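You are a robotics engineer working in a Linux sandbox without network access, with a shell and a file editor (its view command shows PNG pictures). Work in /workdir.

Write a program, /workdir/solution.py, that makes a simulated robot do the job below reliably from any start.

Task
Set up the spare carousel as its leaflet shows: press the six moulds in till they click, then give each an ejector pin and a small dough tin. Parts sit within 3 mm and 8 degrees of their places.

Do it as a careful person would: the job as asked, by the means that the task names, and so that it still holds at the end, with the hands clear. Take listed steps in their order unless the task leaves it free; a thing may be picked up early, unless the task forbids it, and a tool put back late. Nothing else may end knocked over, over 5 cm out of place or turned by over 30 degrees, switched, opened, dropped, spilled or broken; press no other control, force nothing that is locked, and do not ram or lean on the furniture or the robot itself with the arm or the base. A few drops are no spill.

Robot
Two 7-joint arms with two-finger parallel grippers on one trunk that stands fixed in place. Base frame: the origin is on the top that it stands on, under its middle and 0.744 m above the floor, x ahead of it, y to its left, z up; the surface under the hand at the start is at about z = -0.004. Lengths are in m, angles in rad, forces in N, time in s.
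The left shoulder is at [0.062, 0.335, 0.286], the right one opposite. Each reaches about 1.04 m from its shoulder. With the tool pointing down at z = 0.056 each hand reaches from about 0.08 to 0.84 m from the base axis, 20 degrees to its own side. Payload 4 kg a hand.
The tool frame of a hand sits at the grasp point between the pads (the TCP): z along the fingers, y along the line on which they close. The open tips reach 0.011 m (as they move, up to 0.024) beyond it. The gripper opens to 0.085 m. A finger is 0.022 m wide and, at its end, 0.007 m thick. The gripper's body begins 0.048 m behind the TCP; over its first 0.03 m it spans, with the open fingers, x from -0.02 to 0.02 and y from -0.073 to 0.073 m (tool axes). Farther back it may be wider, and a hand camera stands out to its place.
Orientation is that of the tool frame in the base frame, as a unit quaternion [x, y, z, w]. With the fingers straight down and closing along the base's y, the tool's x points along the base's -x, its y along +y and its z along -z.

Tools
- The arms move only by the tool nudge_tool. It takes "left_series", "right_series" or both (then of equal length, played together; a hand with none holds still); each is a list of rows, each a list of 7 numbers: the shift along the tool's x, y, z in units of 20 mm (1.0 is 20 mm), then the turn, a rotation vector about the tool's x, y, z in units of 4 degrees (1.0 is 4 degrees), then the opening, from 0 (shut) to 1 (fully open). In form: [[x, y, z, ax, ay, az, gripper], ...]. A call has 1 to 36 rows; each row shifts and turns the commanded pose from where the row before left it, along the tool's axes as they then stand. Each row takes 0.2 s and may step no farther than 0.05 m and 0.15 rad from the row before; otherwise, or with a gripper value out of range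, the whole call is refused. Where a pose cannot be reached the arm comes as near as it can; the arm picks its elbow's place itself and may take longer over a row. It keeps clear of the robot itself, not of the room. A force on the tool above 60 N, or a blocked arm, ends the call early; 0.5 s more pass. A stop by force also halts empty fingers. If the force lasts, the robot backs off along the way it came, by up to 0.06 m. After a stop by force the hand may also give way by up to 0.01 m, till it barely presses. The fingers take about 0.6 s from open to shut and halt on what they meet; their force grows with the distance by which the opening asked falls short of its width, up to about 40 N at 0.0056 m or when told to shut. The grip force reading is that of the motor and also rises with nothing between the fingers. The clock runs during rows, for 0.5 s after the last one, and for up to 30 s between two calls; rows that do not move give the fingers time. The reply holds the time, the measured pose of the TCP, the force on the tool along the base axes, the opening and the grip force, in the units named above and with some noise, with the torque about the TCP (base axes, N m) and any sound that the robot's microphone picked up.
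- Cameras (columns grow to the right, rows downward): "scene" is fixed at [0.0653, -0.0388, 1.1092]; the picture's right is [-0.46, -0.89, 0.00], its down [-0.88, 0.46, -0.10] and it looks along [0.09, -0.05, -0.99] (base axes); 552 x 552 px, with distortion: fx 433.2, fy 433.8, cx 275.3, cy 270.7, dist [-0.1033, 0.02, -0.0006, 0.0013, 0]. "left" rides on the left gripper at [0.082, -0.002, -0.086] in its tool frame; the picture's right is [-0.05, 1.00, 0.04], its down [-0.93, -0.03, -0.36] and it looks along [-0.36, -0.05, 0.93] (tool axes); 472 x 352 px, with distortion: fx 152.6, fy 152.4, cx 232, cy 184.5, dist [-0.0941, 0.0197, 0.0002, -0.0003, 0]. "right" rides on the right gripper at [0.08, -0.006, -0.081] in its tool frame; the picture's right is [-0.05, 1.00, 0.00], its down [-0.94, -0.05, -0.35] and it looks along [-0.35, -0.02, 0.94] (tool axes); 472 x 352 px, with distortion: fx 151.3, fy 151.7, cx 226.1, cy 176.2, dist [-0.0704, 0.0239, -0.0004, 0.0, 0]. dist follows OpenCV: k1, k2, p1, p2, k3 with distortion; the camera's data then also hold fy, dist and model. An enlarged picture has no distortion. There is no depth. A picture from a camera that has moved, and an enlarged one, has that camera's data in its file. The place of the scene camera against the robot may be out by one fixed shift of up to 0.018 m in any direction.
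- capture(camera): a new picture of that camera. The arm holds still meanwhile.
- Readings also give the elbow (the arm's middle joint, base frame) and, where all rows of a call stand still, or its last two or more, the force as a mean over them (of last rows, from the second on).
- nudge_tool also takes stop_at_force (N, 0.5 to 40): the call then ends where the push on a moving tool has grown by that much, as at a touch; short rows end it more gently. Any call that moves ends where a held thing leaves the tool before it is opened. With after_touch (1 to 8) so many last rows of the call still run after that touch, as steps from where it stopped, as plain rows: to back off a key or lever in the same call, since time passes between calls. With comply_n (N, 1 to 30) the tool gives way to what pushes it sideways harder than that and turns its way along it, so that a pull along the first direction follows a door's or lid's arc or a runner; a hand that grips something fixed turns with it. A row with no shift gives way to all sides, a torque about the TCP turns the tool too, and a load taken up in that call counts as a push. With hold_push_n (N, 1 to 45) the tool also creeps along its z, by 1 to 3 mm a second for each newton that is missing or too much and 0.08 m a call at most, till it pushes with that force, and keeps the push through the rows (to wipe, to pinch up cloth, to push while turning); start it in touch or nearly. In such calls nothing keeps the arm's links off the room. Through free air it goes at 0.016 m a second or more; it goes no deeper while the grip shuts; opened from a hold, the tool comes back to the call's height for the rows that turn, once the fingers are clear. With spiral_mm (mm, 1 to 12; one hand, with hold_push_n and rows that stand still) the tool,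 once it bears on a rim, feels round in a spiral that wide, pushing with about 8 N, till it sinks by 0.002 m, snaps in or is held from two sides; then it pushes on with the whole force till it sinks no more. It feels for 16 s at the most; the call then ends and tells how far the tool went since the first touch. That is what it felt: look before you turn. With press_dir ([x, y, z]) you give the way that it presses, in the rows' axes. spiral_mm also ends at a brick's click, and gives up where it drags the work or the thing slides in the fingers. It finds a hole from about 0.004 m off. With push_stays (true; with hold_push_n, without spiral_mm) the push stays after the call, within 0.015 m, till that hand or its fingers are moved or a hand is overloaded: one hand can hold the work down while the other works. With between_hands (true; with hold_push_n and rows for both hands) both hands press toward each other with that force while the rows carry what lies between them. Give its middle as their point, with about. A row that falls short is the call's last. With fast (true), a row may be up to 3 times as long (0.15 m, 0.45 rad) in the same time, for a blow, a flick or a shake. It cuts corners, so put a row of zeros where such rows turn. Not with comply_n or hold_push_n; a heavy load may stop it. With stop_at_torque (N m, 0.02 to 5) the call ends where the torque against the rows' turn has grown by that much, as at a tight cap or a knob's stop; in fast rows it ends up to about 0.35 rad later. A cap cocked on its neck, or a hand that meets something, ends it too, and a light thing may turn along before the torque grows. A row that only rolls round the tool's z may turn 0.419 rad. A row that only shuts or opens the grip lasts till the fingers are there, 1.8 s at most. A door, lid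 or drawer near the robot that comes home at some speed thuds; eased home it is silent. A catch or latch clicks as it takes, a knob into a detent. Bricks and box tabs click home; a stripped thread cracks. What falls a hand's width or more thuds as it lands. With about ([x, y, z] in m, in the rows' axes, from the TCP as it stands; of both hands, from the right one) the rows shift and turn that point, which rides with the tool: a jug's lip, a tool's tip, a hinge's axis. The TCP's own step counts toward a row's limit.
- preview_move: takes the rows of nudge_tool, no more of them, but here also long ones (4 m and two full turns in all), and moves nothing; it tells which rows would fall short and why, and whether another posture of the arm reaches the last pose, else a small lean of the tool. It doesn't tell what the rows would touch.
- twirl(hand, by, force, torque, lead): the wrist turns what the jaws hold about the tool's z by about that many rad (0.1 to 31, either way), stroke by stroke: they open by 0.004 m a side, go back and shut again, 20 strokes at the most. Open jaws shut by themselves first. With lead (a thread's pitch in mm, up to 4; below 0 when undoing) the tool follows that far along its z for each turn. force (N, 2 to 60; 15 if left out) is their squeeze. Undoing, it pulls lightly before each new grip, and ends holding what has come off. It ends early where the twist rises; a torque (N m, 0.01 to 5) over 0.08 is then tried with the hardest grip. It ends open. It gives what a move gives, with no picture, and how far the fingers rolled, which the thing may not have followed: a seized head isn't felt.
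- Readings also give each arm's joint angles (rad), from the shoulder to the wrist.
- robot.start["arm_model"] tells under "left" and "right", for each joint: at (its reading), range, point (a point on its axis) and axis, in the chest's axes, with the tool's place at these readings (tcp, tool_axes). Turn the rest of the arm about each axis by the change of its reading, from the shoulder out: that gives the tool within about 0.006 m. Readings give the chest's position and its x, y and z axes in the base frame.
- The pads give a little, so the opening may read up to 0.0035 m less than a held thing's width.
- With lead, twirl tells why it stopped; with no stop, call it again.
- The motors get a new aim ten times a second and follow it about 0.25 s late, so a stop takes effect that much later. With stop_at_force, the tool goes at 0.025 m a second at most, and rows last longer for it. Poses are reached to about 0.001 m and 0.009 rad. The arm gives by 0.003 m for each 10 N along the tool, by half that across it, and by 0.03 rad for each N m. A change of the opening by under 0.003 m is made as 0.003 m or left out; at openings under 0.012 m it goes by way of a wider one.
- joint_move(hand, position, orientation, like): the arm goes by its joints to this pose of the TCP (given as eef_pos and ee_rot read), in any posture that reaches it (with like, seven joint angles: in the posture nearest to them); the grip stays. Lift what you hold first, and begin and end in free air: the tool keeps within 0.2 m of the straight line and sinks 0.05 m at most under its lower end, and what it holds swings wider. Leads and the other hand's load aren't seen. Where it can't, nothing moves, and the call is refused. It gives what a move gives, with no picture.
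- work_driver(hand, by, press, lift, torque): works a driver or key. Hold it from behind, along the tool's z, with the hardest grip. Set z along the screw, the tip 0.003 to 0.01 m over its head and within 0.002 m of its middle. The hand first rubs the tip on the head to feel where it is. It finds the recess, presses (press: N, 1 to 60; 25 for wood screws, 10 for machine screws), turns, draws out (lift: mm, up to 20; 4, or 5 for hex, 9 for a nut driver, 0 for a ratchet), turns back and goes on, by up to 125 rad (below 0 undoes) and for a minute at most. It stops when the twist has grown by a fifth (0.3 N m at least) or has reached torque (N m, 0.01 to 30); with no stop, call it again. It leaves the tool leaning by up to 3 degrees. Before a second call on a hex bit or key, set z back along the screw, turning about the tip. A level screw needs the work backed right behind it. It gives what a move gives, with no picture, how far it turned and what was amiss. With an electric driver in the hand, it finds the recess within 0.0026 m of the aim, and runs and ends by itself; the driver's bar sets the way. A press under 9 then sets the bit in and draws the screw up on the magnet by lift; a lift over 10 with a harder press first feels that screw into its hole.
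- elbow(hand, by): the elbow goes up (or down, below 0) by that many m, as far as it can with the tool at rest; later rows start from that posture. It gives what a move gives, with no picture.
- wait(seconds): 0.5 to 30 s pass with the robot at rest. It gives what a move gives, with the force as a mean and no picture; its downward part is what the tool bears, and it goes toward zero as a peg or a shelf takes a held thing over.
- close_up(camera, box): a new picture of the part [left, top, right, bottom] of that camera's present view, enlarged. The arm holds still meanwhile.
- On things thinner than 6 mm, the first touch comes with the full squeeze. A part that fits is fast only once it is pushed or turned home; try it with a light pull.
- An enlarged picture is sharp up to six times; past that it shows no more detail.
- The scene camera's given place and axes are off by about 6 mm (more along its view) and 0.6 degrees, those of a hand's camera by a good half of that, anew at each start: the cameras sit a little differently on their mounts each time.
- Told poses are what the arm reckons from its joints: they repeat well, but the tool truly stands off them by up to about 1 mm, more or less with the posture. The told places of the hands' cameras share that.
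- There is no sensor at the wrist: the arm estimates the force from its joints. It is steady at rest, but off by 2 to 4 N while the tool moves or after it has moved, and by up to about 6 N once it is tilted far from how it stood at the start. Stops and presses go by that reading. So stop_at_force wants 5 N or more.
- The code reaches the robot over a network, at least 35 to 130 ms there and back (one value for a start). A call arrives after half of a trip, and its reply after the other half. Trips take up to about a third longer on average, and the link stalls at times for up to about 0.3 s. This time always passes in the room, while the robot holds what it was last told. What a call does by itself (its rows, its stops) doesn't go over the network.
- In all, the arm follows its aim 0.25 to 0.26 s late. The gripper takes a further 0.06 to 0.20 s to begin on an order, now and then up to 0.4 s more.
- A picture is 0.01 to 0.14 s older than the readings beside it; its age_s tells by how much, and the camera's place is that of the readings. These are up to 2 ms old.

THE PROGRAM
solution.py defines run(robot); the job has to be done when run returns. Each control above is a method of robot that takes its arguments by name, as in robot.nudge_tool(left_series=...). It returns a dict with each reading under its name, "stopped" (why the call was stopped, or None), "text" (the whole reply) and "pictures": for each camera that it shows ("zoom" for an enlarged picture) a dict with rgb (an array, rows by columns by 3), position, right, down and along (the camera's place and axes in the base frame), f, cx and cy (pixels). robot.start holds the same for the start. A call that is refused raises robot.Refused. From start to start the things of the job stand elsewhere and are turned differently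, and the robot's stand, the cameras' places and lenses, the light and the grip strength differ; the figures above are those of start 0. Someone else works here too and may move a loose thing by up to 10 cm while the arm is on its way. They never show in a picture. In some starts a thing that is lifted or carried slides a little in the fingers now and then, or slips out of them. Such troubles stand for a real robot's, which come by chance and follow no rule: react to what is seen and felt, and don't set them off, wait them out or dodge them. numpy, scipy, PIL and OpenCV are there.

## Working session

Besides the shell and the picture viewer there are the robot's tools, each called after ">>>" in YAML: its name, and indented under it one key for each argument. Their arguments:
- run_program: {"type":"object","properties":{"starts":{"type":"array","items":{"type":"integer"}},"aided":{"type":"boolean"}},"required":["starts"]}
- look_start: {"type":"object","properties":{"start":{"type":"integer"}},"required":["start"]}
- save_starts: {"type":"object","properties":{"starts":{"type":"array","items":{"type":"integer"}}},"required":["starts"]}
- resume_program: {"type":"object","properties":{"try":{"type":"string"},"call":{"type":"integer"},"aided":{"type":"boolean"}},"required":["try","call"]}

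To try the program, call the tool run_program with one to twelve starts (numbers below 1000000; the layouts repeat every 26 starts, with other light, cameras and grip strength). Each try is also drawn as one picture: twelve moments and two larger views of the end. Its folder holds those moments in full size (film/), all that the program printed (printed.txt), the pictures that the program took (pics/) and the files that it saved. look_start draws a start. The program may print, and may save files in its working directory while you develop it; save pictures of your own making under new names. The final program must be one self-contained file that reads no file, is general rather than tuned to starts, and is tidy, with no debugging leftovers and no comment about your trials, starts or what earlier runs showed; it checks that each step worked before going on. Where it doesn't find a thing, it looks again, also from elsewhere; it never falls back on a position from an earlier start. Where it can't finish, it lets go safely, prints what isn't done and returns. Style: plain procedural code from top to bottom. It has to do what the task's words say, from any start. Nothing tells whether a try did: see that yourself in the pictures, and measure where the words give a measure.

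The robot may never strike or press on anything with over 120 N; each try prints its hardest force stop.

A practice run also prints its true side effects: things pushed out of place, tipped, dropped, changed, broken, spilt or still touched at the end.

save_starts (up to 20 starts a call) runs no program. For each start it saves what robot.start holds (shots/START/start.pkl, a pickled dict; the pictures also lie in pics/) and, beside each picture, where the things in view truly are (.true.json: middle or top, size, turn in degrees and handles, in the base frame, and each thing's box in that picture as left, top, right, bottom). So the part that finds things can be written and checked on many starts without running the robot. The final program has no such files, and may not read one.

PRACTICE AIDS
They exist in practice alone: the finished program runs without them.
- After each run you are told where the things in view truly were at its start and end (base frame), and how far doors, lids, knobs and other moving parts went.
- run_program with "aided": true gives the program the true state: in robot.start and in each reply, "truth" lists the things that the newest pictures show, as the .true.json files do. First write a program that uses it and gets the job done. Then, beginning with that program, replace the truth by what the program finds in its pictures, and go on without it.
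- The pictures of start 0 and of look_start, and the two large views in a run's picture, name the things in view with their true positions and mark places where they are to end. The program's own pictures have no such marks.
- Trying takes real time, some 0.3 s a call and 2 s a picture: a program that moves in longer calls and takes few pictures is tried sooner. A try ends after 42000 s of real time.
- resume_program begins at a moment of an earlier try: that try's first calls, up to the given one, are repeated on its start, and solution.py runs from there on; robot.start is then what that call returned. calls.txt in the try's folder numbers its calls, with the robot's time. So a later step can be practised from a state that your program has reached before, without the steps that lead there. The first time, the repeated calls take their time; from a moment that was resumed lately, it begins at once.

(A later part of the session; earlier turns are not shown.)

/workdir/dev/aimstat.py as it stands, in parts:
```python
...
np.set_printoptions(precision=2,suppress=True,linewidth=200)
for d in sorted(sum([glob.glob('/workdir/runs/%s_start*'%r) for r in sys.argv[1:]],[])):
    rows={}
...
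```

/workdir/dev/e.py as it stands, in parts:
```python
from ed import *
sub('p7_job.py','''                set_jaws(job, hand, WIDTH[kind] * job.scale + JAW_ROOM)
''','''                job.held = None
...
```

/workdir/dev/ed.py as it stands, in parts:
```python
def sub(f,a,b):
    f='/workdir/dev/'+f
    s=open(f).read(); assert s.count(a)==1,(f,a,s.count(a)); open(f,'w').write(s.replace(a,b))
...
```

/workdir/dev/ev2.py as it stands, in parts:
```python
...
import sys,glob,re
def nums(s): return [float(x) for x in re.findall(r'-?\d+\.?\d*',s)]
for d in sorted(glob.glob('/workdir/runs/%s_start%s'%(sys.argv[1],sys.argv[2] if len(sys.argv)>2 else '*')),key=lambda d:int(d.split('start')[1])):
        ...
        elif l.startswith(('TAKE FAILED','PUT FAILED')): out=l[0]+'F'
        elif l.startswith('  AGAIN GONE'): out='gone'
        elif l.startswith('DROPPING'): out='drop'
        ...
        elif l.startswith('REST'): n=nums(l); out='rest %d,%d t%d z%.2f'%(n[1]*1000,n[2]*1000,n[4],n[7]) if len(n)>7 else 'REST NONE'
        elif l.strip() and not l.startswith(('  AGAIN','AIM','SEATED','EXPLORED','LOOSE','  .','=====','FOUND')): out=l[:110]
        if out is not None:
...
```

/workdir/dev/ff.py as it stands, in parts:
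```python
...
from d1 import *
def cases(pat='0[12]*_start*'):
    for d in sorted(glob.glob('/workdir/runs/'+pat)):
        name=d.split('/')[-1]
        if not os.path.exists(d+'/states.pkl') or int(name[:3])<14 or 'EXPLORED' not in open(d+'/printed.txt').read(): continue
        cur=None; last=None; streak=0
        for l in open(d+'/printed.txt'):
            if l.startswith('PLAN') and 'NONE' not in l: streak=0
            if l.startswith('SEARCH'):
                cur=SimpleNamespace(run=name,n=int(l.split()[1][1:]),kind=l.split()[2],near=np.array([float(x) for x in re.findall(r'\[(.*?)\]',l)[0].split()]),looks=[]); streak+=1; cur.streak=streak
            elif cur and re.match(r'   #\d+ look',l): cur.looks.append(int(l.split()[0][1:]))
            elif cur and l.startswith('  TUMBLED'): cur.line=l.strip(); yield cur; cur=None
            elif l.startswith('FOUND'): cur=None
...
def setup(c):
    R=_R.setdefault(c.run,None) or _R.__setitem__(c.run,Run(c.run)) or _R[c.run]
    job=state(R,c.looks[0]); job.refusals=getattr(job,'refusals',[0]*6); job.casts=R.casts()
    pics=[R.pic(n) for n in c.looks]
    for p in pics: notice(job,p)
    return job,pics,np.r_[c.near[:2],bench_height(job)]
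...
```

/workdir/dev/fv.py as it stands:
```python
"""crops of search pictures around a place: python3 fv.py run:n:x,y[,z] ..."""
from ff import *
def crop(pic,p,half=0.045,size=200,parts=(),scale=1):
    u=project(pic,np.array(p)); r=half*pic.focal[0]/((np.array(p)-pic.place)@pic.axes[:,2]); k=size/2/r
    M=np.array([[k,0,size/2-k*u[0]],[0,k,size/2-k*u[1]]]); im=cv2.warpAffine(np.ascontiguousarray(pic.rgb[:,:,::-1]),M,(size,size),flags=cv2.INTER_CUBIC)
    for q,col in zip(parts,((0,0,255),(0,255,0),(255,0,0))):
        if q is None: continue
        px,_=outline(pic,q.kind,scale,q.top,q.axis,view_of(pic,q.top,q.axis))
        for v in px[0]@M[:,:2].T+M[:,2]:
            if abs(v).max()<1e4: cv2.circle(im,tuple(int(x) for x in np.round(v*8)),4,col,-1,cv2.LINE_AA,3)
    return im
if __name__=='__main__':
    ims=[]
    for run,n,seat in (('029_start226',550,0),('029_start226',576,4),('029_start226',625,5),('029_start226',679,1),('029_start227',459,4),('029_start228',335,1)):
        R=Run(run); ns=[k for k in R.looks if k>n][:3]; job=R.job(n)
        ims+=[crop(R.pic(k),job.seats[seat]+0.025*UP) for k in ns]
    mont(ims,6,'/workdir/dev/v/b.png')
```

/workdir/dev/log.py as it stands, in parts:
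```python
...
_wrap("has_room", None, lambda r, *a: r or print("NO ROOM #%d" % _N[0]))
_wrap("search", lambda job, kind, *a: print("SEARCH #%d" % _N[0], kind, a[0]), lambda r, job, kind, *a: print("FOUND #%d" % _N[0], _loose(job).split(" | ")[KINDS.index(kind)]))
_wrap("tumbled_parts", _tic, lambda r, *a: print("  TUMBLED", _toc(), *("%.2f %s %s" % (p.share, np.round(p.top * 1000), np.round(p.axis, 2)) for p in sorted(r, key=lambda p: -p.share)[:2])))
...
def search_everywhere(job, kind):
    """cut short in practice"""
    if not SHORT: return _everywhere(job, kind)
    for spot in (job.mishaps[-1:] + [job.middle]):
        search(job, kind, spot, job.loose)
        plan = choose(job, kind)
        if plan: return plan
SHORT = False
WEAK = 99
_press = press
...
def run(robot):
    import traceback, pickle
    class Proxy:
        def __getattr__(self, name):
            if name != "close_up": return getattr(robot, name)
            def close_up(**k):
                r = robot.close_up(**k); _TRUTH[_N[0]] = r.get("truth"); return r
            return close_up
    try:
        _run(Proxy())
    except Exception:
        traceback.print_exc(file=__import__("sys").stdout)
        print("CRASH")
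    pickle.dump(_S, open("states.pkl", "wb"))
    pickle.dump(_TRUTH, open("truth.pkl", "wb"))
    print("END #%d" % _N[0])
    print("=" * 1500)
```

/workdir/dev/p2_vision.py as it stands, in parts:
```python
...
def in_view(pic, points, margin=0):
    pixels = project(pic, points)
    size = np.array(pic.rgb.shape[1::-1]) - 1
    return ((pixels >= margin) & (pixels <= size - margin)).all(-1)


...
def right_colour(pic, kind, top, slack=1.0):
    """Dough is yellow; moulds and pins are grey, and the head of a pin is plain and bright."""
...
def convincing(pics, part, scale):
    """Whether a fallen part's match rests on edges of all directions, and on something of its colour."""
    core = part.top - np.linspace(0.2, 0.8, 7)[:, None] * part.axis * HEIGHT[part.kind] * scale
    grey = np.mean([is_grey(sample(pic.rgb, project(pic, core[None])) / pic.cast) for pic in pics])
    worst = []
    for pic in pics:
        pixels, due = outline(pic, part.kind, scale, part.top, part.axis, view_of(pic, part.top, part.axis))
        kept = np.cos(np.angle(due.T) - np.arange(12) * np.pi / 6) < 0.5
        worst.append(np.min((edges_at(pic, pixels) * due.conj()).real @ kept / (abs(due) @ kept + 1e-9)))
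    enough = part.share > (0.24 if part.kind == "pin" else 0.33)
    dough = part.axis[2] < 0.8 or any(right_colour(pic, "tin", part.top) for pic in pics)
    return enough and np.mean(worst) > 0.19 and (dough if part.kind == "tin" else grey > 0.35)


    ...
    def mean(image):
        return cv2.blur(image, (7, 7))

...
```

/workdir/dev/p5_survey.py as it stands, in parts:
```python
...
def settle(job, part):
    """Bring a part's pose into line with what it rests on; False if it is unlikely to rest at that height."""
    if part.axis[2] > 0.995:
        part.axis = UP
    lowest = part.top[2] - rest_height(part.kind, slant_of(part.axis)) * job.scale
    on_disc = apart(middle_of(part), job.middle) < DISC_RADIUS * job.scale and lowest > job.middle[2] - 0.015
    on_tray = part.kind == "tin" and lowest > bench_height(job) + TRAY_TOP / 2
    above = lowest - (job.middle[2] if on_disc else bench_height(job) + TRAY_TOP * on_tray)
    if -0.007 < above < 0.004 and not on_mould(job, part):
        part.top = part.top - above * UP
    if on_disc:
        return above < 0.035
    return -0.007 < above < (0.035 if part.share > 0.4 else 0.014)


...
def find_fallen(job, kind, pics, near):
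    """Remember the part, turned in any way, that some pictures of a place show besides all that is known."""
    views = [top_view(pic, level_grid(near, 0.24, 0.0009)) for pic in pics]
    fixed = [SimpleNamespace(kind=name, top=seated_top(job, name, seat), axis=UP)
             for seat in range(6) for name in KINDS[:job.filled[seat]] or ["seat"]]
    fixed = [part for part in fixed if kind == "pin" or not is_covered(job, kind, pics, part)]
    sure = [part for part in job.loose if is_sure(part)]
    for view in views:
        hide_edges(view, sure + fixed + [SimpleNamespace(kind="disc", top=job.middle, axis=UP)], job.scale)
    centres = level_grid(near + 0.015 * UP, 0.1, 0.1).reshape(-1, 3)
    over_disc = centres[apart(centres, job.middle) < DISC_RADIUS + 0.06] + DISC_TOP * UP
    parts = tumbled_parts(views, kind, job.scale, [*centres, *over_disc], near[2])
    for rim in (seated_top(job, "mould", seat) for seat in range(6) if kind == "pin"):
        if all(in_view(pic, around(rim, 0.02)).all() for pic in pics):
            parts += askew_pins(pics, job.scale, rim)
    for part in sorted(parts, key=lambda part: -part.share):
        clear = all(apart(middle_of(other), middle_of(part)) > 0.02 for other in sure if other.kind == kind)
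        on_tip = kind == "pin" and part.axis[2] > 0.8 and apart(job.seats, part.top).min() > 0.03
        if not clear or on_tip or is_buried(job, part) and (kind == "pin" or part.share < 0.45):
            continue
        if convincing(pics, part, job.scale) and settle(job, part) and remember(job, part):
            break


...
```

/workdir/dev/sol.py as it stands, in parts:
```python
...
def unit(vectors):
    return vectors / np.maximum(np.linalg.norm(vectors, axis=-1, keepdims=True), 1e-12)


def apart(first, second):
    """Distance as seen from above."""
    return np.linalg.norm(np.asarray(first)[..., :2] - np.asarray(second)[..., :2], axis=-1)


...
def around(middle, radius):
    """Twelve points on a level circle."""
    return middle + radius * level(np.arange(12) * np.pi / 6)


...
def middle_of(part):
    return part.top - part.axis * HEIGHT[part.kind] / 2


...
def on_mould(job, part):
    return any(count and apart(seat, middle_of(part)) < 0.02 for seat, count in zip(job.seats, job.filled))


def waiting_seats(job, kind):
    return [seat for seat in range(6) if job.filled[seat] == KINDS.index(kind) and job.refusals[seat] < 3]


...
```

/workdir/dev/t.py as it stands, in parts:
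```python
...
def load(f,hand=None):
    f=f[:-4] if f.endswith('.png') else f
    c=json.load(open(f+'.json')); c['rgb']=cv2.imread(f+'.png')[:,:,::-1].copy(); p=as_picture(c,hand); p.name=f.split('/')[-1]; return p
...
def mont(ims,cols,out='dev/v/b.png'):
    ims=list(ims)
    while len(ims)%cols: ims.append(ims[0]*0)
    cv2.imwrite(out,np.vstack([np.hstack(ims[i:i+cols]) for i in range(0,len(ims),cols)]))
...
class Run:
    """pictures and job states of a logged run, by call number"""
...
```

```bash
cd /workdir && python3 dev/ev2.py 031 | cut -c1-230; cat dev/ff0.txt dev/ff1.txt | wc -l
```

```text
== 031_start226
  #156 mould R 351,134,23 s0 t-0 l-0 c0: SLIP#165 TF S#166 (0.56 406,88,-11 z-1.00)
  #173 mould R 406,87,-8 z-1.00 sN t-30 l150 c0: rest 330,234 t60 z0.01   !! REFUSED right jm [0.3301 0.234  0.1172] q [ 0.69  0.95  0.    1.58 -1.37  1.06  2.44] it found no way the S#190 (0.47 310,257,18 z-0.01)
  #197 mould R 310,256,18 z-0.01 sN t-0 l90 c0: rest 118,87 t60 z0.87 S#214
  #222 mould R 468,132,23 s0 t-0 l-0 c0: gone TF S#229
  #373 pin R 521,151,27 s0 t-0 l-0 c0: drop NOT SEATED #393 pin [2.25 1.55 0.  ] 0.26 PF S#393 (0.35 497,-235,29 z-0.27)
  #400 pin R 386,-167,67 s1 t-0 l-0 c0: gone TF S#407 (0.39 518,-220,42 z0.93)
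  #414 pin R 386,-167,68 s1 t-0 l-0 c0: gone TF S#421 (0.38 517,-220,44 z0.89)
  #428 pin L 174,-184,27 s3 t-0 l-0 c0: drop NOT SEATED #451 pin [-0.25 -1.6   0.  ] 0.33 PF S#451 (0.38 247,-213,67 z0.66)
  #479 pin L 456,-163,27 s3 t-0 l-0 c0: drop NOT SEATED #497 pin [ 0.55 -0.1   0.  ] 0.25 PF S#497 (0.31 170,-341,-8 z-0.19)
  #523 pin L 142,-139,27 s3 t-0 l-0 c0: SLIP#533 TRAVEL FAILED #533 left [ 0.237  -0.2032  0.1321] PF S#534 (0.35 196,-80,2 z0.22)
  #541 pin L 195,-80,2 z0.22 s0 t32 l-45 c2: drop NOT SEATED #564 pin [-4.25 -5.5   0.  ] 0.19 PF S#564 (0.33 424,-183,68 z0.54)
  #613 pin L 575,-12,27 s0 t-32 l-32 c1: drop NOT SEATED #637 pin [0.2 0.2 0. ] 0.13 PF S#637 (0.29 517,-187,27 z-0.13)
  #648 pin NONE:  S#648 (0.29 508,-89,32 z0.96)
  #654 pin L 376,-191,55 z0.26 s3 t-30 l45 c3: gone TF S#662 (0.35 502,-242,10 z-0.31)
  #696 pin NONE:  S#696 COUNTED #707 pin 0
  #707 pin NONE:  S#707 (0.27 359,-58,0 z-0.31)
  #713 pin NONE:  Not done: 6 of the six seats lack their tin. END #716
== 031_start228
  #305 pin R 82,146,35 s1 t-0 l-0 c0: drop NOT SEATED #323 pin [-1.9  0.4  0. ] 0.24 PF S#323 (0.23 289,132,26 z0.17)
  #330 pin R 90,-57,35 s4 t-12 l-12 c0: drop NOT SEATED #349 pin [0.85 0.6  0.  ] 0.23 PF S#349 (0.23 324,-133,81 z1.00)
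  #356 pin R 324,-133,80 s2 t-22 l-22 c1: gone TF S#360 (0.23 435,-222,-5 z-0.39)
  #367 pin R 325,-132,80 z0.94 s2 t-32 l-12 c1: TF S#379 COUNTED #387 pin 4
  #387 pin R 172,-109,35 s1 t-0 l-0 c0: drop NOT SEATED #406 pin [-2.45  0.35  0.  ] 0.22 PF S#406 (0.21 289,133,26 z0.18)
  #413 pin R 263,6,68 z0.71 s2 t-33 l12 c0: gone TF S#420 (0.25 209,107,24 z0.28)
  #427 pin R 342,37,57 z-0.40 sN t4 l-110 c0: rest 395,229 t-30 z0.13 S#442 (0.51 421,202,10 z0.26)
  #477 pin R 580,233,35 s2 t12 l12 c0: drop NOT SEATED #496 pin [ 1.2 -2.   0. ] 0.25 PF S#496 (0.29 234,98,7 z-0.26)
  #503 pin R 249,6,94 z0.97 s2 t-15 l-0 c0: TF S#515 (0.33 248,33,81 z0.69)
  #541 pin NONE:  S#541 (0.24 210,140,19 z0.17)
  #548 pin NONE:  S#548 (0.22 317,-235,-1 z0.52)
  #554 pin NONE:  STAGE FAILED pin Not done: 1 of the six seats lack their pin. Not done: 6 of the six seats lack their tin. END #557
== 031_start230
  #292 pin R 406,139,33 s5 t-0 l-0 c0: gone TF S#298 (0.50 499,173,-5 z0.97)
  #308 pin L 499,173,-7 z-1.00 sN t-41 l140 c0: rest 460,109 t50 z-0.01 S#323 (0.33 477,142,5 z0.26)
  #330 pin L 477,141,6 z0.26 s1 t36 l-39 c1: drop NOT SEATED #349 pin [-0.6  0.   0. ] 0.21 PF S#349 (0.40 463,43,27 z0.35)
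  #356 pin L 442,-81,75 z0.93 s4 t-21 l0 c0: TF S#367 (0.38 463,42,27 z0.34)
  #378 pin R 433,241,33 s0 t-0 l-0 c0: drop
  #397 pin R 319,245,33 s4 t-0 l-0 c0: drop NOT SEATED #416 pin [ 5.1 -2.9  0. ] 0.24 PF S#416 (0.29 466,-303,-13 z-0.36)
  #423 pin R 395,-230,80 z0.92 s5 t-35 l-12 c1: drop NOT SEATED #442 pin [ 2.7  -0.15  0.  ] 0.16 PF S#442 (0.36 484,-166,79 z0.65)
  #449 pin L 483,-166,79 z0.65 s2 t28 l-22 c1: drop NOT SEATED #471 pin [-0.25  1.05  0.  ] 0.22 PF S#471 (0.68 327,-144,48 z1.00)
  #478 pin L 328,-143,45 z-0.96 sN t-23 l140 c1: rest 460,109 t50 z-0.29 S#494 (0.41 463,43,26 z0.34)
  #540 pin L 162,-229,33 s1 t-12 l-12 c0: drop NOT SEATED #558 pin [-0.8   0.95  0.  ] 0.25 PF S#558 (0.40 390,-55,78 z0.70)
  #565 pin L 389,-55,78 z0.70 s5 t-24 l22 c1: drop NOT SEATED #598 pin [-1.25  0.3   0.  ] 0.27 PF S#598 (0.34 549,-179,-10 z-0.33)
  #608 pin R 453,-197,79 z0.65 s1 t-50 l-0 c1: drop NOT SEATED #628 pin [1.   0.55 0.  ] 0.35 PF S#628 (0.37 385,-33,79 z0.67)
  #635 pin L 385,-32,79 z0.66 s5 t-36 l12 c1: drop NOT SEATED #658 pin [-0.25 -0.4   0.  ] 0.27 PF S#658 (0.32 564,-113,51 z0.96)
  #670 pin R 467,-178,80 z0.93 s1 t22 l0 c2: drop NOT SEATED #689 pin [0.7  0.45 0.  ] 0.41 PF S#689 (0.45 480,23,26 z0.81)
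  #696 pin NONE:  S#696 (0.44 480,23,26 z0.81)
  #702 pin NONE:  S#702 (0.31 481,23,25 z0.81)
  #708 pin NONE:  STAGE FAILED pin Not done: 2 of the six seats lack their pin. Not done: 6 of the six seats lack their tin. END #710
129
```

```bash
cd /workdir/dev && grep -E "^FOUND|^REST" ../runs/031_start230/printed.txt | sed -n '1,4p;10,12p' | cut -c1-200; export OMP_NUM_THREADS=1 OPENBLAS_NUM_THREADS=1; sed -i "s/def cases(pat='0\[12\]/def cases(pat='0[1-9]/" ff.py; timeout 570 python3 f1.py 031_start230 494 696; python3 - <<'EOF'
from t import *
R=Run('031_start230'); ns=[k for k in R.looks if k>494][:3]; a=cv2.imread('v/b.png')
cv2.imwrite('v/b.png',np.vstack([a,np.hstack([cv2.resize(cv2.imread(R.looks[n].file),(400,298)) for n in ns])]))
EOF
```

```text
FOUND #308 pin 241,-52(0.68) 163,-229(0.56) 319,245(0.66) 434,241(0.80) 499,173(0.49 ax[ 0.02  0.01 -1.  ])
REST #318 [0.4609 0.1097 0.0159] tilt 50 axis [-0.    1.   -0.01]
FOUND #330 pin 241,-52(0.68) 163,-229(0.56) 319,245(0.57) 433,241(0.71) 477,141(0.33 ax[0.26 0.93 0.26])
FOUND #356 pin 241,-52(0.68) 163,-229(0.56) 319,245(0.57) 433,241(0.71) 442,-81(0.28 ax[-0.35 -0.08  0.93])
FOUND #501 pin 162,-229(0.56) 241,-52(0.62) 462,42(0.41 ax[0.27 0.9  0.34])
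FOUND #565 pin 389,-55(0.40 ax[ 0.69 -0.19  0.7 ])
FOUND #608 pin 453,-197(0.54 ax[ 0.08 -0.76  0.65])
031_start230 494 FOUND 0.41 462,42,26 z0.34
    0.41 462,42,26 z0.34 g[1. 1. 1.] w[0.32 0.31 0.44] low 17/-32 conv 1 set 1 bur 0
    0.33 518,115,6 z-0.28 g[1. 1. 1.] w[0.17 0.13 0.16] low 2/-47 conv 0 set 1 bur 0
031_start230 696 FOUND none
    0.44 480,22,25 z0.81 g[1. 1. 1.] w[0.43 0.29 0.38] low -1/-50 conv 1 set 1 bur 0
    0.23 420,53,20 z0.15 g[0.  0.1 0. ] w[0.04 0.07 0.08] low 15/-35 conv 0 set 0 bur 0
```

View /workdir/dev/v/b.png

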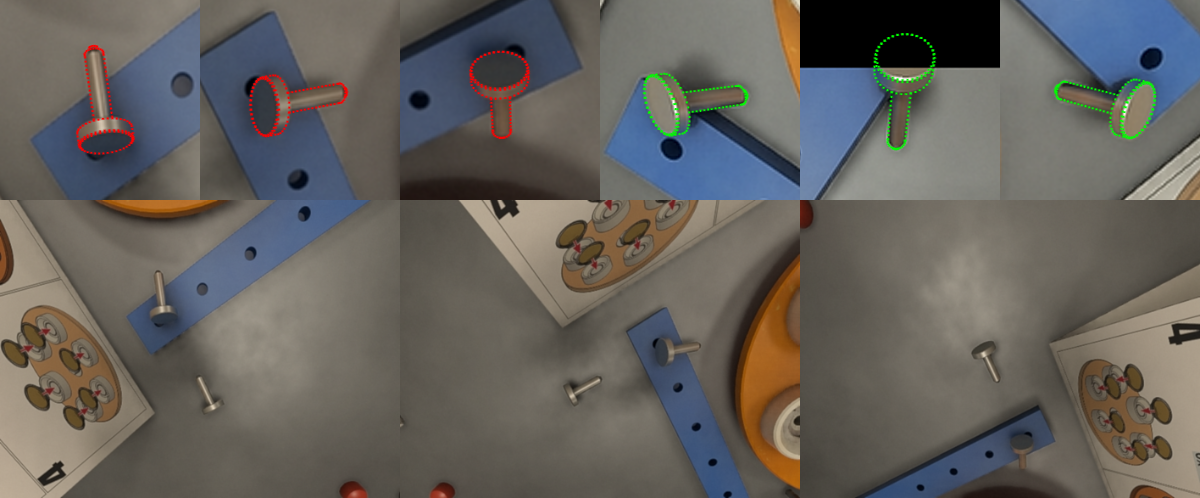

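```bash
cd /workdir/dev && cat > f6.py <<'EOF'
from f1 import *
ims=[]
for d in sorted(glob.glob('/workdir/runs/%s_start*'%sys.argv[1])):
    R=Run(d.split('/')[-1])
    for i,l in enumerate(R.log):
        if l.startswith('PLAN') and ' pin ' in l and 'NONE' not in l:
            n=int(l.split()[1][1:]); job=R.job(n); top=np.array([float(x) for x in re.findall(r'\[(.*?)\]',l)[1].split()])
            if top[2]<job.middle[2]: continue
            p=min(job.loose,key=lambda p:apart(p.top,top)); rest=[x for x in R.log[i+1:] if x.startswith(('TAKE F','AIM','REST','PUT','  AGAIN GONE'))][0]
            print(R.name,n,fmt(p),rest[:12].strip(),end=' | ')
            if rest.startswith(('TAKE','  AG')):
                ks=[k for k in R.looks if k<=n][-1:]+[k for k in R.looks if k>n][:2]
                for k in ks:
                    im=crop(R.pic(k),middle_of(p),0.035,133,[p],job.scale); cv2.putText(im,str(k),(2,12),0,0.4,(255,255,255)); ims.append(im)
mont(ims,9,'/workdir/dev/v/b.png')
EOF
python3 f6.py 031 | sed 's/031_start//g'
```

```text
226 400 0.56 386,-167,67 z1.00 AGAIN GONE | 226 414 0.57 386,-167,67 z1.00 AGAIN GONE | 226 458 0.38 246,-212,66 z0.66 AIM held d [ | 226 504 0.46 253,-226,67 z0.94 AIM held d [ | 226 574 0.33 424,-182,68 z0.54 AIM held d [ | 226 654 0.27 376,-191,55 z0.26 AGAIN GONE | 226 672 0.31 409,-164,61 z0.06 AIM held d [ | 228 356 0.40 323,-133,80 z1.00 AGAIN GONE | 228 367 0.34 325,-132,80 z0.94 TAKE FAILED | 228 413 0.33 263,6,68 z0.71 AGAIN GONE | 228 427 0.25 342,37,57 z-0.40 REST #438 [0 | 228 503 0.25 249,6,94 z0.97 TAKE FAILED | 228 522 0.33 247,33,80 z0.69 AIM held d [ | 230 356 0.28 442,-81,75 z0.93 TAKE FAILED | 230 423 0.56 395,-230,80 z0.92 AIM held d [ | 230 449 0.36 483,-166,79 z0.65 AIM held d [ | 230 478 0.44 328,-143,45 z-0.96 REST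 #488 [0 | 230 565 0.40 389,-55,78 z0.70 AIM held d [ | 230 608 0.54 453,-197,79 z0.65 AIM held d [ | 230 635 0.44 385,-32,78 z0.66 AIM held d [ | 230 670 0.54 467,-178,80 z0.93 AIM held d [ | 
```

View /workdir/dev/v/b.png

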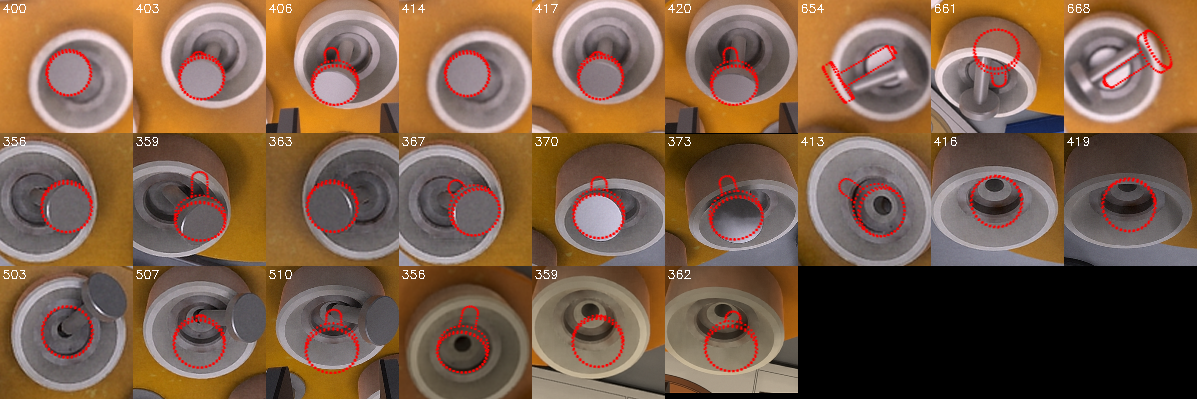

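```bash
cd /workdir/dev && python3 - <<'EOF'
from ed import *
sub('p2_vision.py','''    dough = part.axis[2] < 0.8 or any(right_colour(pic, "tin", part.top) for pic in pics)
    return enough and np.mean(worst) > 0.19 and (dough if part.kind == "tin" else grey > 0.35)''',
'''    face = part.axis[2] < 0.7 or any(right_colour(pic, part.kind, part.top, 1.8) for pic in pics)
    return enough and face and np.mean(worst) > 0.19 and (part.kind == "tin" or grey > 0.35)''')
sub('p5_survey.py','''    if part.axis[2] > 0.995:''','''    if part.axis[2] > 0.995 and not on_mould(job, part):''')
sub('p5_survey.py','''part.axis[2] > 0.8 and apart(job.seats''','''part.axis[2] > 0.88 and apart(job.seats''')
sub('p7_job.py','''        if plan:
            return plan
    return None''','''        if plan or not waiting_seats(job, kind):
            return plan
    return None''')
EOF
sed -i 's/    print("=" \* 1500)/    print(" " * 2600 + ".")/' log.py
cat > fc.py <<'EOF'
"""compare a benchmark with the logged results (or another benchmark)"""
from f1 import *
def load_(t): 
    o={}
    for f in glob.glob('/workdir/dev/ff_%s_*.pkl'%t): o.update(pickle.load(open(f,'rb')))
    return o
A=load_(sys.argv[1]); ims=[]; same=0
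for c in cases():
    if (c.run,c.n) not in A: continue
    new=A[c.run,c.n].found; R=ff_R=Run(c.run) if not ims and 0 else None
    L=open('/workdir/runs/%s/printed.txt'%c.run).read().split('\n'); i=[k for k,l in enumerate(L) if l.startswith('SEARCH #%d '%c.n)][0]
    f=[l for l in L[i:] if l.startswith('FOUND')][0]; olds=[(int(a),int(b)) for a,b in re.findall(r'(-?\d+),(-?\d+)\(',f)]
    t=[float(x) for x in re.findall(r'-?\d+\.?\d*',c.line)]; top=np.array(t[2:5])/1000 if len(t)>5 else np.full(3,9.)
    old=any(apart(np.array(o)/1000,top)<0.003 for o in olds)
    if (new is None and not old) or (new is not None and any(apart(np.array(o)/1000,new.top)<0.005 for o in olds) and (not old or apart(new.top,top)<0.005 and new.axis@t[5:8]>0.9)): same+=1; continue
    job,pics,near=setup(c); o=SimpleNamespace(kind=c.kind,top=top,axis=unit(np.array(t[5:8])),share=t[1]) if old else None
    for p,tag in ((o,'old'),(new,'new')):
        if p is not None:
            pic=max(pics,key=lambda q:in_view(q,around(p.top,0.03)).mean())
            im=crop(pic,middle_of(p),0.04,150,[p] if tag=='new' else [None,p],job.scale); cv2.putText(im,'%s %d %.2f'%(c.run.replace('start','')[1:],c.n,p.share),(2,12),0,0.4,(255,255,0)); ims.append(im)
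print(same,len(A)); mont(ims,9,'/workdir/dev/v/b.png')
EOF
sh mk.sh; cat ff0.txt ff1.txt | wc -l
```

```text
 1646 total
140
```

>>> run_program:
  starts: [231,232,233,234,235,236]

```text
start 231: the program ran to its end; ended at 868 s after 545 calls; force stops 0; side effects: none; picture: runs/032_start231/film.png
truly, at the start (base frame, m): steel ejector pin middle [0.084, 0.14, 0.013], turned -153.0 degrees; small dough tin middle [0.238, -0.303, 0.006], turned 92.0 degrees; steel ejector pin middle [0.181, 0.164, 0.013], turned 28.0 degrees; small dough tin middle [0.24, -0.382, 0.006], turned -132.0 degrees; steel ejector pin middle [0.137, 0.078, 0.013], turned 121.0 degrees; small dough tin middle [0.303, -0.307, 0.006], turned 132.0 degrees; steel ejector pin middle [0.404, 0.217, 0.013], turned -58.0 degrees; small dough tin middle [0.318, -0.396, 0.006], turned -175.0 degrees; steel ejector pin middle [0.455, -0.062, 0.013], turned -131.0 degrees; small dough tin middle [0.401, -0.273, 0.006], turned 107.0 degrees; steel ejector pin middle [0.47, -0.148, 0.013], turned -175.0 degrees; small dough tin middle [0.399, -0.357, 0.006], turned 109.0 degrees; small nylon mould middle [0.159, -0.159, 0.011], turned -60.0 degrees; small nylon mould middle [0.243, 0.174, 0.011], turned 86.0 degrees; small nylon mould middle [0.318, 0.142, 0.011], turned -63.0 degrees; small nylon mould middle [0.323, 0.224, 0.011], turned -95.0 degrees
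truly, at the end (base frame, m): steel ejector pin middle [0.339, -0.047, 0.036], turned -150.0 degrees; small dough tin middle [0.405, -0.176, 0.064], turned 70.0 degrees; steel ejector pin middle [0.265, -0.085, 0.036], turned 19.0 degrees; small dough tin middle [0.331, -0.215, 0.064], turned -111.0 degrees; steel ejector pin middle [0.406, -0.176, 0.036], turned 131.0 degrees; small dough tin middle [0.265, -0.084, 0.064], turned 144.0 degrees; small dough tin middle [0.26, -0.168, 0.064], turned -175.0 degrees; small dough tin middle [0.339, -0.046, 0.064], turned 116.0 degrees; small dough tin middle [0.409, -0.092, 0.064], turned 118.0 degrees; small nylon mould middle [0.261, -0.169, 0.048], turned -89.0 degrees; small nylon mould middle [0.265, -0.085, 0.048], turned 46.0 degrees; small nylon mould middle [0.339, -0.047, 0.048], turned -69.0 degrees; small nylon mould middle [0.331, -0.215, 0.048], turned -142.0 degrees; small nylon mould middle [0.41, -0.092, 0.048], turned -88.0 degrees; small nylon mould middle [0.406, -0.176, 0.048], turned -143.0 degrees; push bar middle [0.22, 0.542, 0.012], turned -95.0 degrees
                                                                                                                                                                                                                                                                                                                                                                                                                                                                                                                                                                                                                                                                                                                                                                                                                                                                                                                                                                                                                                                                                                                                                                                                                                                                                                     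                                                                                                                                                                                                                                                                                                                                                                                                                                                                                                                                                                                                                                                                                                                                                                                                                                                                                                                                                                                                                                                                                                                                                                                                                                                                                             .

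start 232: the program ran to its end; ended at 985 s after 556 calls; force stops 0; side effects: none; picture: runs/032_start232/film.png
truly, at the start (base frame, m): steel ejector pin middle [0.272, 0.288, 0.015], turned 135.0 degrees; small dough tin middle [0.205, -0.228, 0.009], turned -91.0 degrees; steel ejector pin middle [0.119, 0.071, 0.015], turned -64.0 degrees; small dough tin middle [0.23, -0.31, 0.009], turned -105.0 degrees; steel ejector pin middle [0.082, -0.047, 0.015], turned 66.0 degrees; small dough tin middle [0.287, -0.228, 0.009], turned -144.0 degrees; steel ejector pin middle [0.18, -0.03, 0.015], turned 158.0 degrees; small dough tin middle [0.301, -0.321, 0.009], turned -89.0 degrees; steel ejector pin middle [0.261, 0.171, 0.015], turned 92.0 degrees; small dough tin middle [0.387, -0.23, 0.009], turned -170.0 degrees; steel ejector pin middle [0.478, -0.052, 0.015], turned -17.0 degrees; small dough tin middle [0.389, -0.326, 0.009], turned 129.0 degrees; small nylon mould middle [0.144, -0.128, 0.013], turned -138.0 degrees; small nylon mould middle [0.196, 0.25, 0.013], turned 86.0 degrees; small nylon mould middle [0.04, 0.161, 0.013], turned 77.0 degrees; small nylon mould middle [0.432, 0.271, 0.013], turned 93.0 degrees
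truly, at the end (base frame, m): steel ejector pin middle [0.257, -0.113, 0.039], turned 119.0 degrees; small dough tin middle [0.338, -0.14, 0.067], turned -70.0 degrees; steel ejector pin middle [0.239, -0.03, 0.039], turned 73.0 degrees; small dough tin middle [0.402, -0.082, 0.067], turned -75.0 degrees; small dough tin middle [0.384, 0.001, 0.067], turned -44.0 degrees; small dough tin middle [0.302, 0.027, 0.067], turned -29.0 degrees; steel ejector pin middle [0.303, 0.027, 0.039], turned 86.0 degrees; small dough tin middle [0.257, -0.114, 0.067], turned -110.0 degrees; small dough tin middle [0.239, -0.031, 0.067], turned -171.0 degrees; small nylon mould middle [0.339, -0.14, 0.051], turned -178.0 degrees; small nylon mould middle [0.402, -0.082, 0.051], turned 66.0 degrees; small nylon mould middle [0.384, 0.001, 0.051], turned -40.0 degrees; small nylon mould middle [0.302, 0.028, 0.051], turned 78.0 degrees; small nylon mould middle [0.257, -0.114, 0.051], turned -112.0 degrees; small nylon mould middle [0.239, -0.03, 0.051], turned -30.0 degrees; push bar middle [0.061, 0.556, 0.016], turned -126.0 degrees
                                                                                                                                                                                                                                                                                                                                                                                                                                                                                                                                                                                                                                                                                                                                                                                                                                                                                                                                                                                                                                                                                                                                                                                                                                                                                                            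                                                                                                                                                                                                                                                                                                                                                                                                                                                                                                                                                                                                                                                                                                                                                                                                                                                                                                                                                                                                                                                                                                                                                                                                                                                                                      .

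start 233: the program ran to its end; ended at 775 s after 510 calls; force stops 0; side effects: none; picture: runs/032_start233/film.png
truly, at the start (base frame, m): steel ejector pin middle [0.584, 0.066, 0.014], turned -21.0 degrees; small dough tin middle [0.246, -0.389, 0.007], turned 47.0 degrees; steel ejector pin middle [0.131, 0.157, 0.014], turned 0.0 degrees; small dough tin middle [0.231, -0.456, 0.007], turned -86.0 degrees; steel ejector pin middle [0.468, -0.152, 0.014], turned 96.0 degrees; small dough tin middle [0.325, -0.431, 0.007], turned 70.0 degrees; steel ejector pin middle [0.5, 0.055, 0.014], turned -175.0 degrees; small dough tin middle [0.277, -0.513, 0.007], turned 85.0 degrees; steel ejector pin middle [0.145, -0.134, 0.014], turned -147.0 degrees; small dough tin middle [0.412, -0.454, 0.007], turned -108.0 degrees; steel ejector pin middle [0.447, -0.11, 0.014], turned 171.0 degrees; small dough tin middle [0.353, -0.543, 0.007], turned -107.0 degrees; small nylon mould middle [0.039, -0.172, 0.012], turned -140.0 degrees; small nylon mould middle [0.273, 0.139, 0.012], turned -93.0 degrees; small nylon mould middle [0.398, 0.115, 0.012], turned -105.0 degrees; small nylon mould middle [0.11, 0.022, 0.012], turned 14.0 degrees
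truly, at the end (base frame, m): steel ejector pin middle [0.245, -0.159, 0.038], turned 143.0 degrees; small dough tin middle [0.244, -0.243, 0.065], turned 58.0 degrees; steel ejector pin middle [0.391, -0.162, 0.038], turned 12.0 degrees; small dough tin middle [0.245, -0.159, 0.065], turned -6.0 degrees; small dough tin middle [0.318, -0.117, 0.065], turned 130.0 degrees; small dough tin middle [0.391, -0.16, 0.065], turned 156.0 degrees; small dough tin middle [0.316, -0.287, 0.065], turned -67.0 degrees; small dough tin middle [0.389, -0.245, 0.065], turned -57.0 degrees; small nylon mould middle [0.244, -0.244, 0.05], turned 129.0 degrees; small nylon mould middle [0.317, -0.287, 0.05], turned -153.0 degrees; small nylon mould middle [0.391, -0.161, 0.05], turned -131.0 degrees; small nylon mould middle [0.245, -0.159, 0.05], turned 25.0 degrees; small nylon mould middle [0.39, -0.245, 0.05], turned -107.0 degrees; small nylon mould middle [0.319, -0.118, 0.05], turned 43.0 degrees; push bar middle [0.184, 0.519, 0.014], turned -150.0 degrees; bar rest middle [0.184, 0.519, 0.002], turned -150.0 degrees
                                                                                                                                                                                                                                                                                                                                                                                                                                                                                                                                                                                                                                                                                                                                                                                                                                                                                                                                                                                                                                                                                                                                                                                                                                                                                                                      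                                                                                                                                                                                                                                                                                                                                                                                                                                                                                                                                                                                                                                                                                                                                                                                                                                                                                                                                                                                                                                                                                                                                                                                                                                                                            .

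start 234: the program ran to its end; ended at 781 s after 511 calls; force stops 0; side effects: none; picture: runs/032_start234/film.png
truly, at the start (base frame, m): steel ejector pin middle [0.072, 0.091, 0.014], turned -92.0 degrees; small dough tin middle [0.188, -0.467, 0.008], turned 22.0 degrees; steel ejector pin middle [0.472, -0.16, 0.014], turned 128.0 degrees; small dough tin middle [0.191, -0.54, 0.008], turned 1.0 degrees; steel ejector pin middle [0.049, -0.109, 0.014], turned 3.0 degrees; small dough tin middle [0.26, -0.472, 0.008], turned 121.0 degrees; steel ejector pin middle [0.147, -0.095, 0.014], turned -144.0 degrees; small dough tin middle [0.233, -0.594, 0.008], turned 75.0 degrees; steel ejector pin middle [0.253, -0.011, 0.014], turned 170.0 degrees; small dough tin middle [0.37, -0.502, 0.008], turned -14.0 degrees; steel ejector pin middle [0.507, 0.152, 0.014], turned 154.0 degrees; small dough tin middle [0.305, -0.591, 0.008], turned -2.0 degrees; small nylon mould middle [0.166, -0.224, 0.012], turned 70.0 degrees; small nylon mould middle [0.191, 0.045, 0.012], turned 6.0 degrees; small nylon mould middle [0.364, -0.012, 0.012], turned -133.0 degrees; small nylon mould middle [0.451, 0.102, 0.012], turned -175.0 degrees
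truly, at the end (base frame, m): steel ejector pin middle [0.39, -0.212, 0.038], turned 173.0 degrees; small dough tin middle [0.235, -0.269, 0.065], turned 94.0 degrees; small dough tin middle [0.249, -0.188, 0.065], turned 102.0 degrees; small dough tin middle [0.298, -0.322, 0.065], turned 161.0 degrees; small dough tin middle [0.376, -0.294, 0.065], turned 145.0 degrees; small dough tin middle [0.39, -0.212, 0.065], turned 36.0 degrees; steel ejector pin middle [0.249, -0.187, 0.038], turned 118.0 degrees; small dough tin middle [0.327, -0.159, 0.065], turned 78.0 degrees; small nylon mould middle [0.235, -0.269, 0.05], turned 0.0 degrees; small nylon mould middle [0.327, -0.159, 0.05], turned -43.0 degrees; small nylon mould middle [0.25, -0.188, 0.05], turned -143.0 degrees; small nylon mould middle [0.391, -0.212, 0.05], turned 155.0 degrees; small nylon mould middle [0.299, -0.322, 0.05], turned -132.0 degrees; small nylon mould middle [0.377, -0.294, 0.05], turned 153.0 degrees; steel nozzle middle [0.32, 0.631, 0.026], turned -98.0 degrees; steel nozzle middle [0.384, 0.622, 0.026], turned -98.0 degrees
                                                                                                                                                                                                                                                                                                                                                                                                                                                                                                                                                                                                                                                                                                                                                                                                                                                                                                                                                                                                                                                                                                                                                                                                                                                                                                                   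                                                                                                                                                                                                                                                                                                                                                                                                                                                                                                                                                                                                                                                                                                                                                                                                                                                                                                                                                                                                                                                                                                                                                                                                                                                                               .

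start 235: the program ran to its end; ended at 804 s after 513 calls; force stops 0; side effects: none; picture: runs/032_start235/film.png
truly, at the start (base frame, m): steel ejector pin middle [0.181, 0.031, 0.015], turned -91.0 degrees; small dough tin middle [0.295, -0.384, 0.008], turned -163.0 degrees; steel ejector pin middle [0.38, 0.242, 0.015], turned -105.0 degrees; small dough tin middle [0.328, -0.45, 0.008], turned 6.0 degrees; steel ejector pin middle [0.451, 0.018, 0.015], turned -75.0 degrees; small dough tin middle [0.363, -0.348, 0.008], turned 5.0 degrees; steel ejector pin middle [0.165, -0.24, 0.015], turned 77.0 degrees; small dough tin middle [0.423, -0.429, 0.008], turned 53.0 degrees; steel ejector pin middle [0.259, -0.2, 0.015], turned -122.0 degrees; small dough tin middle [0.461, -0.311, 0.008], turned -118.0 degrees; steel ejector pin middle [0.106, 0.197, 0.015], turned 79.0 degrees; small dough tin middle [0.505, -0.398, 0.008], turned -75.0 degrees; small nylon mould middle [0.116, -0.036, 0.013], turned -157.0 degrees; small nylon mould middle [0.129, 0.088, 0.013], turned -66.0 degrees; small nylon mould middle [0.206, -0.035, 0.013], turned -142.0 degrees; small nylon mould middle [0.217, 0.267, 0.013], turned 30.0 degrees
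truly, at the end (base frame, m): steel ejector pin middle [0.347, 0.001, 0.039], turned -82.0 degrees; small dough tin middle [0.365, -0.17, 0.067], turned -153.0 degrees; steel ejector pin middle [0.278, -0.05, 0.039], turned -142.0 degrees; small dough tin middle [0.287, -0.136, 0.067], turned 65.0 degrees; small dough tin middle [0.278, -0.049, 0.067], turned 36.0 degrees; small dough tin middle [0.347, 0.0, 0.067], turned 124.0 degrees; small dough tin middle [0.435, -0.119, 0.067], turned -106.0 degrees; steel ejector pin middle [0.287, -0.136, 0.039], turned 94.0 degrees; small dough tin middle [0.426, -0.034, 0.067], turned -25.0 degrees; small nylon mould middle [0.365, -0.17, 0.052], turned -157.0 degrees; small nylon mould middle [0.287, -0.135, 0.052], turned -107.0 degrees; small nylon mould middle [0.435, -0.119, 0.052], turned -111.0 degrees; small nylon mould middle [0.426, -0.034, 0.052], turned -11.0 degrees; small nylon mould middle [0.347, 0.001, 0.052], turned -164.0 degrees; small nylon mould middle [0.278, -0.05, 0.052], turned -157.0 degrees; push bar middle [0.133, 0.592, 0.016], turned -82.0 degrees
                                                                                                                                                                                                                                                                                                                                                                                                                                                                                                                                                                                                                                                                                                                                                                                                                                                                                                                                                                                                                                                                                                                                                                                                                                                                                                        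                                                                                                                                                                                                                                                                                                                                                                                                                                                                                                                                                                                                                                                                                                                                                                                                                                                                                                                                                                                                                                                                                                                                                                                                                                                                                          .

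start 236: the program ran to its end; ended at 670 s after 463 calls; force stops 0; side effects: none; picture: runs/032_start236/film.png
truly, at the start (base frame, m): steel ejector pin middle [0.31, -0.724, 0.011], turned -87.0 degrees; small dough tin middle [0.335, -0.857, 0.004], turned -163.0 degrees; steel ejector pin middle [0.271, -0.638, 0.011], turned 150.0 degrees; small dough tin middle [0.322, -0.93, 0.004], turned 137.0 degrees; steel ejector pin middle [0.312, -0.261, 0.011], turned -69.0 degrees; small dough tin middle [0.415, -0.814, 0.004], turned -88.0 degrees; steel ejector pin middle [0.534, -0.738, 0.011], turned -72.0 degrees; small dough tin middle [0.42, -0.93, 0.004], turned 68.0 degrees; steel ejector pin middle [0.618, -0.255, 0.011], turned -62.0 degrees; small dough tin middle [0.528, -0.815, 0.004], turned 6.0 degrees; steel ejector pin middle [0.241, -0.545, 0.011], turned 50.0 degrees; small dough tin middle [0.533, -0.902, 0.004], turned -79.0 degrees; small nylon mould middle [0.139, -0.458, 0.009], turned -64.0 degrees; small nylon mould middle [0.243, -0.299, 0.009], turned -24.0 degrees; small nylon mould middle [0.195, -0.618, 0.009], turned -66.0 degrees; small nylon mould middle [0.35, -0.377, 0.009], turned -63.0 degrees
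truly, at the end (base frame, m): small dough tin middle [0.491, -0.551, 0.065], turned -133.0 degrees; small dough tin middle [0.339, -0.576, 0.065], turned 167.0 degrees; steel ejector pin middle [0.353, -0.665, 0.036], turned -135.0 degrees; small dough tin middle [0.408, -0.52, 0.065], turned -68.0 degrees; small dough tin middle [0.436, -0.695, 0.065], turned 89.0 degrees; steel ejector pin middle [0.409, -0.52, 0.036], turned -172.0 degrees; small dough tin middle [0.505, -0.639, 0.065], turned 26.0 degrees; steel ejector pin middle [0.507, -0.639, 0.036], turned 87.0 degrees; small dough tin middle [0.354, -0.664, 0.065], turned -78.0 degrees; small nylon mould middle [0.353, -0.664, 0.049], turned -54.0 degrees; small nylon mould middle [0.339, -0.576, 0.049], turned -63.0 degrees; small nylon mould middle [0.408, -0.52, 0.049], turned -26.0 degrees; small nylon mould middle [0.437, -0.696, 0.049], turned -93.0 degrees; small nylon mould middle [0.492, -0.551, 0.049], turned -156.0 degrees; small nylon mould middle [0.506, -0.639, 0.049], turned 119.0 degrees; steel nozzle middle [0.323, 0.252, 0.019], turned -81.0 degrees
                                                                                                                                                                                                                                                                                                                                                                                                                                                                                                                                                                                                                                                                                                                                                                                                                                                                                                                                                                                                                                                                                                                                                                                                                                                                                                  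                                                                                                                                                                                                                                                                                                                                                                                                                                                                                                                                                                                                                                                                                                                                                                                                                                                                                                                                                                                                                                                                                                                                                                                                                                                                                                .
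```

```bash
cd /workdir && python3 dev/ev2.py 032 | cut -c1-230; cat dev/ff0.txt dev/ff1.txt | wc -l; cd dev; python3 fc.py a
```

```text
== 032_start231
  #158 mould R 526,210,27 s5 t-0 l-0 c0: gone TF S#166
  #383 pin L 415,447,31 s3 t-0 l-0 c0: gone TF S#387 (0.57 375,483,52 z0.94)
  #524 tin L 239,-382,14 s4 t12 l12 c0: END #545                                                                                                               
== 032_start232
  #268 pin R 119,70,34 s2 t-0 l-0 c0: gone TF S#275 (0.47 134,2,-5 z-1.00)
  #282 pin R 133,1,-4 z-1.00 sN t-42 l140 c0: rest 368,190 t30 z-0.34 S#296 (0.46 393,178,5 z0.25)
  #306 pin R 393,178,8 z0.25 s2 t31 l-45 c7: NOT SEATED #331 pin [-0.2  -1.65  0.  ] 0.21 PF S#331 COUNTED #339 pin 2
  #533 tin L 230,-310,17 s5 t-0 l-0 c0: END #556                                                                                                               
== 032_start233
  #487 tin R 230,-456,16 s2 t-12 l-12 c0: END #510                                                                                                               
== 032_start234
  #490 tin R 187,-468,16 s3 t-22 l-22 c0: END #511                                                                                                               
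== 032_start235
  #241 mould L 568,203,30 s1 t-12 l-12 c0: #262 l nudge ['the left tool went since the first touch: [0.0008, -0.0003, -0.0043]']
  #488 tin R 423,-428,17 s1 t-0 l-0 c0: END #513                                                                                                               
== 032_start236 #3 l nudge ['left hand out of reach, approached as far as the arm can: row 4 (row 4: joint 6 at its end (1 is at the shoulder); sho
  #443 tin R 532,-902,13 s3 t12 l12 c0: END #463                                                                                                               
194
0 0Traceback (most recent call last):
  File "/workdir/dev/fc.py", line 21, in <module>
    print(same,len(A)); mont(ims,9,'/workdir/dev/v/b.png')
                        ~~~~^^^^^^^^^^^^^^^^^^^^^^^^^^^^^^
  File "/workdir/dev/t.py", line 17, in mont
    cv2.imwrite(out,np.vstack([np.hstack(ims[i:i+cols]) for i in range(0,len(ims),cols)]))
                    ~~~~~~~~~^^^^^^^^^^^^^^^^^^^^^^^^^^^^^^^^^^^^^^^^^^^^^^^^^^^^^^^^^^^^
    return _nx.concatenate(arrs, 0, dtype=dtype, casting=casting)
           ~~~~~~~~~~~~~~~^^^^^^^^^^^^^^^^^^^^^^^^^^^^^^^^^^^^^^^
ValueError: need at least one array to concatenate
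```

```bash
cd /workdir && sed -i "s/out=l\[:110\]/out=l.strip()[:110]/; s/'=====','FOUND'))/'=====','FOUND','END','      '))/" dev/ev2.py && sleep 420; cat dev/ff0.txt dev/ff1.txt | wc -l; cd dev; python3 fc.py a
```

```text
223
204 223
```

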